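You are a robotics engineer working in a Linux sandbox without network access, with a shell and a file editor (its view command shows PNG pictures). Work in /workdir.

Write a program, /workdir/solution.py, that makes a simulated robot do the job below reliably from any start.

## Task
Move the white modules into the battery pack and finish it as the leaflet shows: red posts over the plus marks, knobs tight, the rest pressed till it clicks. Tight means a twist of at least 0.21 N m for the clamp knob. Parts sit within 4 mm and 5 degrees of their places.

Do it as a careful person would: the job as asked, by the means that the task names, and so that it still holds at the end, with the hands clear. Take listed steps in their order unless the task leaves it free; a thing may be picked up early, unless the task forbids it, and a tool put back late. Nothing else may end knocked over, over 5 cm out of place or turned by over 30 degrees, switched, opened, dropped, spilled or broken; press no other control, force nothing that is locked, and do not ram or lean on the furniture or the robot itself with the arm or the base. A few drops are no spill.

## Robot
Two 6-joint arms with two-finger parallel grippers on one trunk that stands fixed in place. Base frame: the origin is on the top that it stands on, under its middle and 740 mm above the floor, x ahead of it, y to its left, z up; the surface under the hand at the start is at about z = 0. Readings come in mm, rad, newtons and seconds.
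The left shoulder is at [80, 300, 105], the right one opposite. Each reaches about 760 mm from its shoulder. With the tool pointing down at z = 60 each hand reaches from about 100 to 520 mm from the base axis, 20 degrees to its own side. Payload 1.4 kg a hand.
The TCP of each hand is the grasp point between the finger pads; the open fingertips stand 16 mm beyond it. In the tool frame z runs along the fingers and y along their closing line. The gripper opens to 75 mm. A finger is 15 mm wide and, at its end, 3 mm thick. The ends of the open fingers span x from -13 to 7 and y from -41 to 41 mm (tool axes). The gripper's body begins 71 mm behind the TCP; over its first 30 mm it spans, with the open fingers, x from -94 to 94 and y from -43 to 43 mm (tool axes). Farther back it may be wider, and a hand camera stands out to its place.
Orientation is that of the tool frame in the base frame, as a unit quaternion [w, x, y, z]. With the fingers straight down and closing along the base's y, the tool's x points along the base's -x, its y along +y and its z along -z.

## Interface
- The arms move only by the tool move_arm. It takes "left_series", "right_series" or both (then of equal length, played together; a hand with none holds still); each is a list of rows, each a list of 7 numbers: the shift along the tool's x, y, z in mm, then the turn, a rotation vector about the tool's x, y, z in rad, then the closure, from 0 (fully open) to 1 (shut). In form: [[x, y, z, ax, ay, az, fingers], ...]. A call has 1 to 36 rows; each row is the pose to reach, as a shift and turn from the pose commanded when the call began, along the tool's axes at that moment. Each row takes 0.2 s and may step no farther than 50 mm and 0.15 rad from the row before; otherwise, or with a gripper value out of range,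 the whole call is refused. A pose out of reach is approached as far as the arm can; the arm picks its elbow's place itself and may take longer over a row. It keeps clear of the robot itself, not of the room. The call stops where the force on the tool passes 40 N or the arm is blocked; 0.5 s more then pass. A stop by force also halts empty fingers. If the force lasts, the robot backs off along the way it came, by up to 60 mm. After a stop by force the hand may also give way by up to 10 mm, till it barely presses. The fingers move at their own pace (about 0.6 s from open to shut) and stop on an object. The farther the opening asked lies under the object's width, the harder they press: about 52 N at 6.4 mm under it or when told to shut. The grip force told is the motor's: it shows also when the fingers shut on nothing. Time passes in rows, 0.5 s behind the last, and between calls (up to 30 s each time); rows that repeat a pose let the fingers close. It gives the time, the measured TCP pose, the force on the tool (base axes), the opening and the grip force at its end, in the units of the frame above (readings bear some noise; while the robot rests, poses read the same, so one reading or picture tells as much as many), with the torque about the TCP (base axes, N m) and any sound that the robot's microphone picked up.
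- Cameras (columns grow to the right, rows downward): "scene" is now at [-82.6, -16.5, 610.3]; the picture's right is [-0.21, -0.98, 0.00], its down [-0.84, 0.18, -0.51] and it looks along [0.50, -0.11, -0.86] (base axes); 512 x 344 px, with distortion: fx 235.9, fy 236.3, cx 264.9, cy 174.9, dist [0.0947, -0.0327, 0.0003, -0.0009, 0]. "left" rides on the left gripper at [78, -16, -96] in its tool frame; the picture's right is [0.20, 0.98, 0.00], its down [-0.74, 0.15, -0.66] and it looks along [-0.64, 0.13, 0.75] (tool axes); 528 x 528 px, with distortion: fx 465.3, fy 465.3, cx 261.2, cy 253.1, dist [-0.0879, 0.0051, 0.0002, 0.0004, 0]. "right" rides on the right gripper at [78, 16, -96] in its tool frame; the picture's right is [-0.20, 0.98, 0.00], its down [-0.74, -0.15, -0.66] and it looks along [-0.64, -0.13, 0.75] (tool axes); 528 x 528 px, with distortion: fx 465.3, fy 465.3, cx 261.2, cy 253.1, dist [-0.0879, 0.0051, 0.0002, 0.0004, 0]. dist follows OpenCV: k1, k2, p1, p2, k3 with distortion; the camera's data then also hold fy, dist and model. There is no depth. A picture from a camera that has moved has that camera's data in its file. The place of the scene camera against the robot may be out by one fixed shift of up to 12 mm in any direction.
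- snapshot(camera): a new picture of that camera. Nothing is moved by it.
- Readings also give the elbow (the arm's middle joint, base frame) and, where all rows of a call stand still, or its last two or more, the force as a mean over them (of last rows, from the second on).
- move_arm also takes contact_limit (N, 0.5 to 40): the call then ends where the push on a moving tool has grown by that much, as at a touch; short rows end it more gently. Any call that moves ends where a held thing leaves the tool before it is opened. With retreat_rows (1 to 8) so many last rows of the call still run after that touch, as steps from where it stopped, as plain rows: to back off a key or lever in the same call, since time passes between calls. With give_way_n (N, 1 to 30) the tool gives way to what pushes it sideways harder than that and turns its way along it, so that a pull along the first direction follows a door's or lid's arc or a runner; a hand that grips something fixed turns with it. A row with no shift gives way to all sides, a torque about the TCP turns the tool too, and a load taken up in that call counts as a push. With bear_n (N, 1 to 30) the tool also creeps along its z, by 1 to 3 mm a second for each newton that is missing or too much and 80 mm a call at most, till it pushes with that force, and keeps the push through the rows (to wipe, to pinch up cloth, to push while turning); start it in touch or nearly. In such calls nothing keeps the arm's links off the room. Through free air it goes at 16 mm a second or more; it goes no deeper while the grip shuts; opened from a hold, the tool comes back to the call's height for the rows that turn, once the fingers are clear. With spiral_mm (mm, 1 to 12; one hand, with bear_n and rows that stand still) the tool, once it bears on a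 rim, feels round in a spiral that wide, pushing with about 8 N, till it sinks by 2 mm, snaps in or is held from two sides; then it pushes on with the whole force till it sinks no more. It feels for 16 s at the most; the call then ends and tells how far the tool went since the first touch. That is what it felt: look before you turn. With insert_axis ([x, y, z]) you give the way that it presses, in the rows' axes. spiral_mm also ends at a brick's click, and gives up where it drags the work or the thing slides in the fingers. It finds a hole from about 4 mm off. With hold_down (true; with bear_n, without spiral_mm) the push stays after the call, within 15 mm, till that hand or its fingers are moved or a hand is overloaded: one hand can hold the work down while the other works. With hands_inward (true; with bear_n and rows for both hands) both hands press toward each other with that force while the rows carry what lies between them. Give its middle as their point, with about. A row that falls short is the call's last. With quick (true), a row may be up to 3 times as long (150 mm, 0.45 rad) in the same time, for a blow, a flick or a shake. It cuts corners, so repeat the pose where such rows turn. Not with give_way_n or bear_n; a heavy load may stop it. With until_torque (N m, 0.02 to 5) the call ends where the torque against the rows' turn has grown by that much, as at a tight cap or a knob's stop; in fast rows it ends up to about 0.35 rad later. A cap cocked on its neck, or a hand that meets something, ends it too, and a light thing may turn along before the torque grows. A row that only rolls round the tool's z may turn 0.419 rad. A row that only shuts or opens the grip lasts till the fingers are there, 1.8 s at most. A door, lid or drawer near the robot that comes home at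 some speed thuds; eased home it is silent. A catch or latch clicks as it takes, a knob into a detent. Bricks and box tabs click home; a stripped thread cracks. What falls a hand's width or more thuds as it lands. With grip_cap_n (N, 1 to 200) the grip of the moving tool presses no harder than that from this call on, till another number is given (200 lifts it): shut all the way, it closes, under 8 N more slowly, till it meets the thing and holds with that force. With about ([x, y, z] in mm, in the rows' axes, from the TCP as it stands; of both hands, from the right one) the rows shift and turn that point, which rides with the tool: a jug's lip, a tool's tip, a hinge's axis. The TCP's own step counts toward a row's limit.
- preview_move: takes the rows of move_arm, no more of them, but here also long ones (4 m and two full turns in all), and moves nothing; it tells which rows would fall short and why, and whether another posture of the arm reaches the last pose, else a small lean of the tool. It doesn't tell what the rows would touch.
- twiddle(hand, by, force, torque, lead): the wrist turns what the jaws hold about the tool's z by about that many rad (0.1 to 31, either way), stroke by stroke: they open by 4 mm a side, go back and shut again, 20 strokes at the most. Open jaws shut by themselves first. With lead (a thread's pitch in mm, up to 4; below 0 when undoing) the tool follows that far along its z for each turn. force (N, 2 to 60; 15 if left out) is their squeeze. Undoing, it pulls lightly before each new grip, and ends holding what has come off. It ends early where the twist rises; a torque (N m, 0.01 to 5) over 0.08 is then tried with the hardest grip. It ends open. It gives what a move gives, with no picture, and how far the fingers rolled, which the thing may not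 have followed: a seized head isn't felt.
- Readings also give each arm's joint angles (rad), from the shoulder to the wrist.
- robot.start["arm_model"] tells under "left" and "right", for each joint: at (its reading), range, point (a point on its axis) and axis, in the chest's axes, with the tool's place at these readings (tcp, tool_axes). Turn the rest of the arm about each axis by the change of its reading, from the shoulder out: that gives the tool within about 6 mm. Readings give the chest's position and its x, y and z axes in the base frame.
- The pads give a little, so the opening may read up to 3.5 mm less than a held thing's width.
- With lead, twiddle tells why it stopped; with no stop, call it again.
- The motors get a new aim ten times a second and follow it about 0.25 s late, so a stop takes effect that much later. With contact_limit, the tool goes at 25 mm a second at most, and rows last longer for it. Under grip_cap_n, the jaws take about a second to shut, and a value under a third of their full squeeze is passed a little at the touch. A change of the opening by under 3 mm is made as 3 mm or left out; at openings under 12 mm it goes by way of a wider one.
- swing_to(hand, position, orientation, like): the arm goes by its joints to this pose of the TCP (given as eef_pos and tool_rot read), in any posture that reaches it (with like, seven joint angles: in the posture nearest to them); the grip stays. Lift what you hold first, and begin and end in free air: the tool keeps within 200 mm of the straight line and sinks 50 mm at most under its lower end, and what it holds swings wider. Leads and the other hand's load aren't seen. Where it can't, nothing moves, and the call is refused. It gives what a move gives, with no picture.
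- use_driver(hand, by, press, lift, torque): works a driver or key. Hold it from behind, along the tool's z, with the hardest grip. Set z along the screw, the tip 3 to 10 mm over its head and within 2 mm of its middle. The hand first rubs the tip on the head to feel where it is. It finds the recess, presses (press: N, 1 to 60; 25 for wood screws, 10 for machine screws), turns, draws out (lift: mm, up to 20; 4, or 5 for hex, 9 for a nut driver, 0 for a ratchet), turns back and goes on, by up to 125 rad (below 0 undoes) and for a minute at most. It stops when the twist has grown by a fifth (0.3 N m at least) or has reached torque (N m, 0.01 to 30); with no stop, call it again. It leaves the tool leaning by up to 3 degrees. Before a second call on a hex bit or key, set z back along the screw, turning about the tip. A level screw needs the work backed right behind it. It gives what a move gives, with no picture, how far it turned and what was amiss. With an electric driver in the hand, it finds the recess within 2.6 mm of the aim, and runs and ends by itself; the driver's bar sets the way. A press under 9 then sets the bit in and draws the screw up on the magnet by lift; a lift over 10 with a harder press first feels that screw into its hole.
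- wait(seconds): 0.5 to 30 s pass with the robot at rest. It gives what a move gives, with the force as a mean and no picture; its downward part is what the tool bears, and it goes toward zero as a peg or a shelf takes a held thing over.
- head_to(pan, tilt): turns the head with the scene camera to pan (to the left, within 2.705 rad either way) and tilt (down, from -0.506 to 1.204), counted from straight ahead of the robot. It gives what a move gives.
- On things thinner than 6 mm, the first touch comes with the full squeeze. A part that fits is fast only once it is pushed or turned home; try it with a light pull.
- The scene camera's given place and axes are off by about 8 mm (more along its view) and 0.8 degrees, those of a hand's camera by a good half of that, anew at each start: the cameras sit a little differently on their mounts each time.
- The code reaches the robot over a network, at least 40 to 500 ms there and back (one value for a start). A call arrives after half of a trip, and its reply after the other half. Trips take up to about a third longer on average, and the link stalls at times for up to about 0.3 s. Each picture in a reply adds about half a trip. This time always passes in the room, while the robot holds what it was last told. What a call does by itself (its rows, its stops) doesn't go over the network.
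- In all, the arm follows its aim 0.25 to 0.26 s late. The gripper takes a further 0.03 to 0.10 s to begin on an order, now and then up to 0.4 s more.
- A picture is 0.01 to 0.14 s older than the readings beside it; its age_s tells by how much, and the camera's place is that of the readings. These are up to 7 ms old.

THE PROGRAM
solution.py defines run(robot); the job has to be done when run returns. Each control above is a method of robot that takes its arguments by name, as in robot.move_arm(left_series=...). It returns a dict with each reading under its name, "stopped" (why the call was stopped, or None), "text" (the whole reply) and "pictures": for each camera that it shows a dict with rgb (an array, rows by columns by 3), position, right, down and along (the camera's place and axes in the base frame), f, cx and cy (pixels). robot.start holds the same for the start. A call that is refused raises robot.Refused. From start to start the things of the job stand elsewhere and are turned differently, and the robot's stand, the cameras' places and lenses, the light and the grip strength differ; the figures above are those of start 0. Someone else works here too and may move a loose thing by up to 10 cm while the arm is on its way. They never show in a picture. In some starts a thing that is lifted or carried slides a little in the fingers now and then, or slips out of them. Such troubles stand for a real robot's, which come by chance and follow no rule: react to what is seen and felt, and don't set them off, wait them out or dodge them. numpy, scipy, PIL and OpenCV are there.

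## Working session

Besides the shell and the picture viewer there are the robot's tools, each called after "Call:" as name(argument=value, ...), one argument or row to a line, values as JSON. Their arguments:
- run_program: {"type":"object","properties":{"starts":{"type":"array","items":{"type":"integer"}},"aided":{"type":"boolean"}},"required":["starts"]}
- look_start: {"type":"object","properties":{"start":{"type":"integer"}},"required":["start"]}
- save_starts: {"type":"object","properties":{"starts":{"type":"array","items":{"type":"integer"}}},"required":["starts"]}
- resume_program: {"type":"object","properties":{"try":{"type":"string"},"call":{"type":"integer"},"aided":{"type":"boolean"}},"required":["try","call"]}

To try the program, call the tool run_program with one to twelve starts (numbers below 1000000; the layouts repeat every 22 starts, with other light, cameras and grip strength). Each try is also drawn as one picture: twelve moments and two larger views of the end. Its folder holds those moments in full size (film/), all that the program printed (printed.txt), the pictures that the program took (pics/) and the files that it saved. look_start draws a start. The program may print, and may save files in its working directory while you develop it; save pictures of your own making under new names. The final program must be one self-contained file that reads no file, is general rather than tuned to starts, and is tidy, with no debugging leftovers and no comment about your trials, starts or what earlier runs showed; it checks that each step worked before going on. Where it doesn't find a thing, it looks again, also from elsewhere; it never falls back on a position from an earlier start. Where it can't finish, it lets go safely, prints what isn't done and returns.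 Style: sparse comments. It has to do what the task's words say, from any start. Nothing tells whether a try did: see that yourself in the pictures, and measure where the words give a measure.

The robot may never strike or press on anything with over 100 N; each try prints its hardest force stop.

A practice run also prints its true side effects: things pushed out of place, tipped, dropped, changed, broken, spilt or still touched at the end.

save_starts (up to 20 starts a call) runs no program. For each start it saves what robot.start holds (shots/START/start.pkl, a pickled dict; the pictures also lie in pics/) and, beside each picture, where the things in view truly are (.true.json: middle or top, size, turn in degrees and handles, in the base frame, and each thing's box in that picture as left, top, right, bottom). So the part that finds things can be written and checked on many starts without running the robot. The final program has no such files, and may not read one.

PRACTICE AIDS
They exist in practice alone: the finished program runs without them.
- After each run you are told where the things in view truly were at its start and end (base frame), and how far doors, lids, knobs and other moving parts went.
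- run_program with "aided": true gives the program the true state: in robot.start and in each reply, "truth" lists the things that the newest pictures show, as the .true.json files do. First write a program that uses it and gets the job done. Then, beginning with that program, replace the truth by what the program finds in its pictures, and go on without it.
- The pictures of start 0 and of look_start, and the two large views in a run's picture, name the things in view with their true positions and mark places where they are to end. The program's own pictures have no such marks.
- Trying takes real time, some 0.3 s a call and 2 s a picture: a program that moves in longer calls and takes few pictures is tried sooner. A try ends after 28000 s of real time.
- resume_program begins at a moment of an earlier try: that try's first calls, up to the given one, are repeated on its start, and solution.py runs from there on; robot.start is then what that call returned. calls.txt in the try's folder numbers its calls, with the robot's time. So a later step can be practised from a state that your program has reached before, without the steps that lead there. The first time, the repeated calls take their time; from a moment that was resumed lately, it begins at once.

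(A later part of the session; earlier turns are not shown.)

View /workdir/v/m.png

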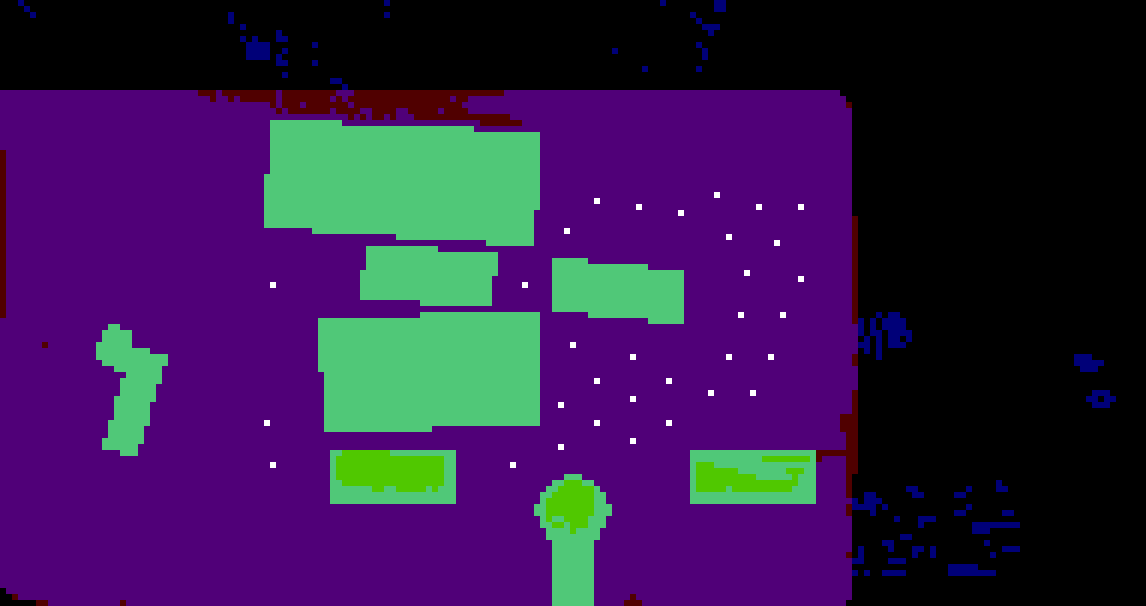

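```bash
cd /workdir; wc -l src/*.py; cat src/h_plan.py
```

```text
   220 src/a_base.py
   185 src/b_shapes.py
   249 src/c_models.py
   192 src/d_view.py
   290 src/e_world.py
   458 src/f_find.py
   210 src/g_arm.py
   345 src/h_plan.py
   131 src/i_cell.py
   251 src/j_job.py
   319 src/k_work.py
    87 src/x_log.py
    20 src/x_run.py
     9 src/z_final.py
  2966 total


# Planning: room for the arm, paths, and the grasps and stopovers that bring a part to its place.

ROOMY, HEADROOM, LEAST_MARGIN = 15.0, 88.0, 0.04
READY = np.array([0.0, -0.35, 1.55, 1.25, 0.0, 0.0])


class Stop:
    """A place for a part; mouth is the height over it at which the part meets the rim of what takes it."""

    def __init__(self, where, turn=0.0, mouth=0.0, base=None, seat=None, cost=0.0):
        self.where, self.turn, self.mouth, self.base, self.seat, self.cost = where, turn, mouth, base, seat, cost

    def pose(self, rise=0.0):
        return shifted(self.where() @ flat(0, 0, self.turn), (0, 0, rise))


def berth(hand, q, gaps):
    """How far hand and wrist, at these readings, stay outside the room that the robot keeps clear about itself."""
    frames, column = chain(hand, q), arm_foot(hand) * (1, -1, 1)
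    tools, shoulder = frames[-1], frames[1]
    fingers = np.vstack([FINGER_BALLS * (1, s, 1, 1) for s in BOTH])
    balls = np.vstack([fingers, HAND_BALLS * (1, SIDE[hand], 1, 1)])
    P = np.einsum("nij,kj->nki", tools[:, :3, :3], balls[:, :3]) + tools[:, None, :3, 3]
    P[:, :len(fingers)] += np.sign(fingers[:, 1:2]) * (np.reshape(gaps, (-1, 1)) / 2 * tools[:, :3, 1])[:, None]
    least = np.min([np.linalg.norm(F[:, :2, 3] - column[:2], axis=1) for F in frames[3:5]], axis=0) - PARKED_RADIUS - WRIST_RADIUS
    for points, rods in ((P, FIXED_RODS + [(column + 80 * Z, column + 370 * Z, PARKED_RADIUS)]),
                         ((P - shoulder[:, None, :3, 3]) @ shoulder[:, :3, :3], SHOULDER_RODS)):
        for a, b, radius in rods:
            along = np.subtract(b, a)
            off = points - a - np.clip((points - a) @ along / (along @ along), 0, 1)[..., None] * along
            least = np.minimum(least, (np.linalg.norm(off, axis=-1) - balls[:, 3]).min(1) - radius)
    return least


def turns_of(kind):
    return np.arange(0, 2 * math.pi - 0.01, kind.period if kind.period > 1 else math.pi / 6)


class Planner:
    def __init__(self, world, ground):
        self.world, self.ground = world, ground
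        self.failures = []

    def margin(self, hand, T):
        return self.world.rough_joints(hand, T)[1]

    def easiest(self, hand, tools):
        """The first of these poses that is well within reach and clear of the robot, or else the best of them."""
        q, margins = self.world.rough_joints(hand, np.array(tools))
        return tools[np.minimum(np.minimum(margins / 0.12, (berth(hand, q, self.world.arms[hand].gap) - 4) / 12), 1).argmax()]

    def obstacles(self, hand=None, without=None):
        found = [(t.shape, t.T) for t in self.world.things if not t.hand and t is not without] + [(TRUNK, np.eye(4))]
        for other in HANDS if hand else ():
            if other != hand:
                arm = self.world.arms[other]
                frames = self.world.links(other, arm.q)
                found += [(LINKS[0], frames[0])] + list(zip(BERTHS, frames))[1:]
                found += [(arm.held.shape, self.world.where(arm.held))] if arm.held else []
        return found

    @staticmethod
    def room_for(shape, T, obstacles, most=ROOMY):
        return min([most] + [gap_between(shape, T, other, at, most) for other, at in obstacles])

    @staticmethod
    def hand_parts(T, gap, held):
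        return [(fingers_shape(round(gap)), T, 0), (CASING, T, 2)] + ([(held.shape, T @ held.T, 0)] if held else [])

    def lowest(self, T, gap, held):
        return min(apply(at, shape.hull)[:, 2].min() - extra for shape, at, extra in self.hand_parts(T, gap, held))

    def room(self, hand, T, gap, obstacles, held=None, most=ROOMY):
        """The least distance of arm, hand and load from the table and the obstacles; the bulkier parts need more."""
        q = self.world.rough_joints(hand, T)[0]
        frames = self.world.links(hand, q)
        least = min(most, self.lowest(T, gap, held), berth(hand, q[None], gap)[0] - 3)
        for shape, at, extra in self.hand_parts(T, gap, held):
            least = self.room_for(shape, at, obstacles, least + 2.5 * extra) - 2.5 * extra
        if held:
            least = self.room_for(held.shape, T @ held.T, list(zip(LINKS, frames))[:2], least)
        for shape, at in list(zip(LINKS, frames))[2:]:
            least = min(least, apply(at, shape.hull)[:, 2].min() - 8, self.room_for(shape, at, obstacles, least + 8) - 8)
        return least

    def opening(self, hand, T, width, obstacles):
        """The gap to open to at a grasp, and the room that is then left on the fingers' tighter side."""
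        best = (-np.inf, FULL_GAP)
        for gap in np.minimum(width + np.array([20, 14, 10, 7]), FULL_GAP):
            fingers, inside = fingers_shape(round(gap)), (gap - width) / 2
            if inside > best[0]:
                above = apply(T, fingers.hull)[:, 2].min() + 4
                best = max(best, (min(self.room_for(fingers, T, obstacles, 8), above, inside), float(gap)))
        return best[1], min(best[0], self.room(hand, T, best[1], obstacles, most=8))

    def clear_rise(self, thing, T):
        obstacles = self.obstacles(without=thing)
        rises = (h for h in range(20, 120, 8) if self.room_for(thing.shape, shifted(T, (0, 0, h)), obstacles) > 7)
        return next(rises, 120)

    def raised(self, hand, q, height):
        """A posture with the tool at that height: straight up as far as that goes, then by the shoulder."""
        T = fk(hand, q)
        for z in np.arange(T[2, 3] + 10, height + 5, 10):
            higher, margin = ik(hand, shifted(T, (0, 0, z - T[2, 3])))
            if margin < 0.08:
                break
            q = higher
        while fk(hand, q)[2, 3] < height - 6 and q[1] > -1.2:
            q = q - (0, 0.02, 0, 0, 0, 0)
        return q

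    def detours(self, hand, start, goal):
        """Postures to go by, the plainest first."""
        low = max(fk(hand, q)[2, 3] for q in (start, goal))
        yield []
        ups = [[self.raised(hand, q, low + h) for q in (start, goal)] for h in (0, 25, 55, 90, 140, 200)]
        yield from ups
        tucked = [np.concatenate([q[:1], READY[1:5], q[5:]]) for q in (start, goal)]
        yield from ([up[0], *tucked, up[1]] for up in ups[2:5:2])
        yield tucked
        rng = self.world.rng
        for _ in range(150):
            ends = [((start, goal), *ups)[k][side] for side, k in enumerate(rng.integers(0, 4, 2))]
            between = np.clip(ends + rng.normal(size=(2, 6)) * (0.5, 0.3, 0.4, 0.4, 0.3, 0.6), Q_LOW + 0.45, Q_HIGH - 0.1)
            yield [ends[0], *between[rng.random(2) < 0.65], ends[1]]

    def path(self, hand, goal):
        """Rows of joint readings from where the arm is to the readings goal, high enough for what may have been moved."""
        arm, obstacles = self.world.arms[hand], self.obstacles(hand)

        def survey(q):
            T = self.world.arm_pose(hand, q, arm.way)
            return self.room(hand, T, arm.gap, obstacles, arm.held), self.lowest(T, arm.gap, arm.held), T[:3, 3]

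        rooms, heights, ends = map(np.array, zip(survey(arm.q), survey(goal)))
        best = (np.inf, None)
        for count, between in enumerate(self.detours(hand, arm.q, goal)):
            rows, lack = rows_through(hand, [arm.q, *between, goal]), 0.0
            for q in rows[:-1]:
                room, height, at = survey(q)
                far = np.linalg.norm(ends - at, axis=1)
                lack = max(lack, min(ROOMY - 1, *(rooms - 2 + 0.2 * far)) - room, 0.2 * (min(HEADROOM, *(heights - 6 + 0.6 * far)) - height))
                lack = lack if room > min(7, *(rooms - 2 + 0.05 * far)) else np.inf
                if lack >= best[0]:
                    break
            best = min(best, (lack, rows), key=lambda option: option[0])
            if best[0] <= 0.3 * max(count - 8, 0):
                return best[1]
        raise NoWay(f"no free way for the {hand} arm")

    def spots(self, thing, most):
        """Free places on the table, the roomiest first."""
        size = np.sort(thing.shape.high - thing.shape.low)[1] / 2
        room = self.ground.room(self.obstacles(without=thing))
        cells = self.ground.points
        usable = (room > size + 14) & (cells[..., 0] > 70) & (cells[..., 0] < 540) & (np.abs(cells[..., 1]) < 560)
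        merit = np.where(usable, np.minimum(room - size, 70) - 0.12 * np.abs(cells[..., 1]), -np.inf)
        found = []
        while len(found) < most and np.isfinite(merit.max()):
            found.append(cells[np.unravel_index(merit.argmax(), merit.shape)])
            merit[np.linalg.norm(cells - found[-1], axis=-1) < 65] = -np.inf
        return found

    def table_stops(self, thing):
        """Places on the table, with the part lying as it is laid out or, less safely, standing on its foot or otherwise."""
        rests = thing.kind.rests
        ways = [(rests[0], 0.0)] + [(rests[-1], 2.5)] * (thing.kind in (MONITOR, PLUG)) + [(T, 2.0) for T in thing.kind.falls * thing.fallen]
        return [Stop(lambda T=flat(*spot[:2], yaw) @ rest: T, cost=cost) for spot in self.spots(thing, 32 if len(ways) < 3 else 16) for rest, cost in ways
                for yaw in np.arange(12) * math.pi / 6]

    def costs(self, tools, grasps, rises, margins):
        """For each pose of a part, hand and grasp: how awkward it is, by the arm's limits, the tool's lean and what has failed."""
        lean = np.arccos(np.clip(-tools[..., 2, 2], -1, 1))
        lowest = np.minimum((tools[..., 2, :3] @ CASING.hull.T).min(-1) - 3, (tools[..., 2, :3] @ fingers_shape(40).hull.T).min(-1))
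        base = np.where((lean < 1.12) & (lowest + tools[..., 2, 3] > 0.5), 1.5 * lean ** 2 + [g.cost for g in grasps], np.inf)
        above = tools.copy()
        above[..., 2, 3] += np.array(rises)[:, None]
        gaps, costs = np.broadcast_to([g.span + 10 for g in grasps], lean.shape), []
        for hand in HANDS:
            q, margin = self.world.rough_joints(hand, tools)
            margin = np.minimum(margin, self.margin(hand, above) + 0.02)
            cost = np.where(margin > margins, base + 30 * np.maximum(0.3 - margin, 0) ** 2 + 60 * np.maximum(0.085 - margin, 0), np.inf)
            near = np.isfinite(cost) & (tools[..., 0, 3] < 380)
            if near.any():
                clear = berth(hand, q[near], gaps[near])
                cost[near] += np.where(clear > 4, np.maximum(22 - clear, 0) ** 2 / 90, np.inf)
            for T in (T for by, T in self.failures if by == hand):
                turn = np.arccos(np.clip((np.sum(tools[..., :3, :3] * T[:3, :3], axis=(-1, -2)) - 1) / 2, -1, 1))
                cost += 2.5 * np.exp(-turn / 0.3 - np.sum((tools[..., :3, 3] - T[:3, 3]) ** 2, axis=-1) / 50 ** 2)
            costs.append(cost)
        return np.stack(costs, 1)

    def possible(self, thing, grasps):
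        """Yields hand and grasp wherever there is reach and room to take a part as it lies, the handiest first."""
        tools = np.array([thing.T @ g.entry for g in grasps]).reshape(1, -1, 4, 4)
        cost, obstacles = self.costs(tools, grasps, [12], LEAST_MARGIN)[0], self.obstacles(without=thing)
        for k in np.argsort(cost, axis=None)[:min(np.isfinite(cost).sum(), 400)]:
            hand, grasp = HANDS[k // len(grasps)], grasps[k % len(grasps)]
            if self.opening(hand, thing.T @ grasp.entry, grasp.span, obstacles)[1] > 0.8:
                yield hand, grasp

    def makeshifts(self, thing, most=30):
        """Grasps off the middle or askew by which a part that lies badly can be taken at all."""
        grasps = [Grasp(g.T, g.width, g.cost + 1 + (skew / 0.2) ** 2, skew, thing.T[2, :3])
                  for g in thing.kind.grasps + thing.kind.makeshifts + thing.kind.rightings * thing.fallen for skew in fan(0.42, 0.14)]
        return [grasp for _, grasp in itertools.islice(self.possible(thing, grasps), most)]

    def drag(self, thing):
        """Hand, grasp and shift by which a part that is out of reach can be drawn nearer, by its far edge or a handle."""
        if min(np.linalg.norm(thing.T[:3, 3] - arm_foot(hand)) for hand in HANDS) < 400:
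            return None
        up, obstacles = thing.T[2, :3], self.obstacles(without=thing)
        grasps = [Grasp(shifted(g.T, -up * abs(tilt) * g.width / 7), g.width, g.cost + (tilt / 0.25) ** 2, tilt, np.cross(g.T[:3, 1], up), 12)
                  for g in thing.kind.makeshifts if g.T[:3, 2] @ up < -0.75 for tilt in fan(0.6, 0.1)] + thing.kind.handles
        spare = min(10, self.room_for(thing.shape, thing.T, obstacles))
        for hand, grasp in self.possible(thing, grasps):
            T, inward = thing.T @ grasp.entry, unit((arm_foot(hand) - thing.T[:3, 3]) * (1, 1, 0))
            shifts = [np.zeros(3)]
            for turn in (0, 0.4, -0.4, 0.8, -0.8):
                for shift in np.arange(10, 121, 10)[:, None] * (rz(turn) @ inward):
                    if (self.room_for(thing.shape, shifted(thing.T, shift), obstacles) < spare
                            or self.margin(hand, shifted(T, shift)) < LEAST_MARGIN
                            or self.room(hand, shifted(T, shift), grasp.span + 7, obstacles) < 0.8):
                        break
                    shifts.append(shift)
            shift = max(shifts, key=inward.dot)
            if shift @ inward > 25:
                return hand, grasp, shift
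        return None

    def route(self, thing, goals, stopovers=()):
        """The cheapest way to one of the goals: its cost, and hand, grasp and stop of its first leg; None if there is none."""
        best = self.search(thing, goals, [])
        if best is None or best[0] > 4:
            stopovers = list(stopovers) + self.table_stops(thing)
            best = self.search(thing, goals, stopovers)
            if not thing.hand and (best is None or best[0] > 6):
                best = self.search(thing, goals, stopovers, self.makeshifts(thing)) or best
        return best

    def search(self, thing, goals, stopovers, makeshifts=()):
        grasps = thing.kind.grasps + thing.kind.rightings * thing.fallen
        plain, ends = len(grasps), slice(1, 1 + len(goals))
        grasps += [Grasp(inv(thing.T), thing.width)] if thing.hand else makeshifts
        stops = [None] + goals + stopovers
        poses = [self.world.where(thing)] + [stop.pose() for stop in stops[1:]]
        tools = np.array(poses)[:, None] @ np.array([g.T for g in grasps])
        tools[0] = poses[0] @ np.array([g.entry for g in grasps])
        rises = [12] + [self.clear_rise(thing, goals[0].pose())] * len(goals) + [25 + stop.mouth for stop in stopovers]
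        margins = np.full(tools.shape[:2], 0.085)
        margins[0] = margins[:, plain:] = LEAST_MARGIN
        puts = self.costs(tools, grasps, rises, margins)
        if thing.kind is KNOB:
            for k, hand in enumerate(HANDS):
                puts[ends, k] += 25 * (1 + tools[ends, :, 2, 2]).clip(0) ** 0.5 + (ik(hand, tools[ends])[0][..., 5] + 1.6).clip(0)
        picks = puts.copy()
        picks[1:, :, plain:] = np.inf
        puts[1:] += np.array([stop.cost for stop in stops[1:]])[:, None, None]
        if thing.hand:
            puts[ends, :, -1] += 5 * thing.setbacks ** 2
            picks[0] = np.inf
            picks[0, HANDS.index(thing.hand), -1] = 0
        else:
            puts[[bool(stop and stop.base) for stop in stops], :, plain:] = np.inf
        picks, puts = picks.reshape(len(stops), -1), puts.reshape(len(stops), -1)
        obstacles, checked = self.obstacles(without=thing), {(0, picks[0].argmin())} if thing.hand else set()
        for _ in range(900):
            total, legs = cheapest(picks, puts, len(goals))
            if not np.isfinite(total):
                return None
            touched = {(node, label) for start, label, stop in legs for node in (start, stop)}
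            if checked.issuperset(touched):
                _, label, stop = legs[0]
                return total, HANDS[label // len(grasps)], grasps[label % len(grasps)], stops[stop]
            for node, label in touched - checked:
                checked.add((node, label))
                hand, k = HANDS[label // len(grasps)], label % len(grasps)
                room = self.opening(hand, tools[node, k], grasps[k].width if node else grasps[k].span, obstacles)[1]
                more = 0.15 * max(6 - room, 0) if room > (-0.5 if thing.hand and k == plain else 0.8) else np.inf
                if node > len(goals) and not stops[node].base:
                    more += 2 * (room < 3)
                    if self.room_for(thing.shape, poses[node], obstacles) < 12:
                        puts[node] = np.inf
                picks[node, label] += more
                puts[node, label] += more
        return None

    def view_pose(self, hand, target, distance, aside=0.0):
        """A free pose of the tool from which its camera sees a point, from about that far and that far round."""
        other = next(name for name in HANDS if name != hand)
        screens = [(TRUNK, np.eye(4)), (CASING, self.world.tool(other))] + list(zip(LINKS, chain(other, self.world.arms[other].q)))
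        arm, mount, obstacles = self.world.arms[hand], self.world.mount(hand), self.obstacles(hand)
        bearing = math.atan2(*(target - arm_foot(hand))[1::-1])
        eye, sight = mount[:3, 3], mount[:3, :3] @ unit((0, -0.2, 1))
        grid = np.meshgrid(fan(3.0, 0.3), fan(0.75, 0.15), fan(0.6, 0.3), (0.7, 0.85, 1, 1.2, 1.5))
        turn, lean, tilt, farther = (values.ravel() for values in grid)
        tools = np.tile(np.eye(4), (len(turn), 1, 1))
        tools[:, :3, :3] = Rotation.from_euler("ZYX", np.column_stack([bearing + turn, math.pi - lean, tilt])).as_matrix()
        tools[:, :3, 3] = target - np.einsum("nij,nj->ni", tools[:, :3, :3], eye + sight * distance * farther[:, None])
        q, margins = self.world.rough_joints(hand, tools)
        costs = np.abs(turn - aside) + 1.5 * np.abs(lean + 0.3) + 3 * np.abs(farther - 1) + 2 * np.abs(tilt)
        usable = np.flatnonzero((margins > 0.1) & (q[:, 0] * SIDE[hand] > -1.75) & (tools[:, 2, 3] > HEADROOM + 30))
        for k in usable[np.argsort(costs[usable])][:300]:
            line = np.linspace(apply(tools[k], eye), target, 20)[:-1]
            own = list(zip(LINKS, chain(hand, q[k])))[:2]
            if all(shape.distance(apply(inv(at), line), 15) > 8 for shape, at in screens + own) and \
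                    self.room(hand, tools[k], arm.gap, obstacles, arm.held, 30) > 25:
                return tools[k]
        return None


def cheapest(picks, puts, goals, stopover=3.0):
    """The cheapest chain of at most four legs from node 0 to one of the next nodes: its cost and (start, label, stop) of each."""
    labels = np.arange(picks.shape[1])
    to = puts[1:1 + goals].argmin(0) + 1
    values, steps = [puts[to, labels]], [(to, None)]
    for _ in range(3 * (len(picks) > 1 + goals)):
        onward = picks + values[-1]
        onward[:1 + goals] = np.inf
        through = puts + onward.min(1)[:, None] + stopover
        to = through.argmin(0)
        values.append(through[to, labels])
        steps.append((to, onward.argmin(1)))
    totals = picks[0] + np.array(values)
    depth, label = np.unravel_index(totals.argmin(), totals.shape)
    legs, start = [], 0
    for to, following in steps[depth::-1]:
        legs.append((start, label, to[label]))
        start, label = to[label], None if following is None else following[to[label]]
    return float(totals.min()), legs


def rows_through(hand, postures):
    """Joint readings, row by row, along straight lines between postures, slowing down at each."""
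    rows = []
    for a, b in zip(postures, postures[1:]):
        poses = [fk(hand, a + s * (b - a)) for s in np.linspace(0, 1, 6)]
        length = sum(max(np.linalg.norm(B[:3, 3] - A[:3, 3]) / 36, angle_between(A, B) / 0.11) for A, B in zip(poses, poses[1:]))
        count = math.ceil(length) + 3
        speed = np.minimum(np.minimum(np.arange(count) + 1, count - np.arange(count) - 0.5), 3)
        rows += [a + s * (b - a) for s in np.cumsum(speed) / speed.sum()] if length > 0.01 else []
    return rows or [postures[-1]]
```

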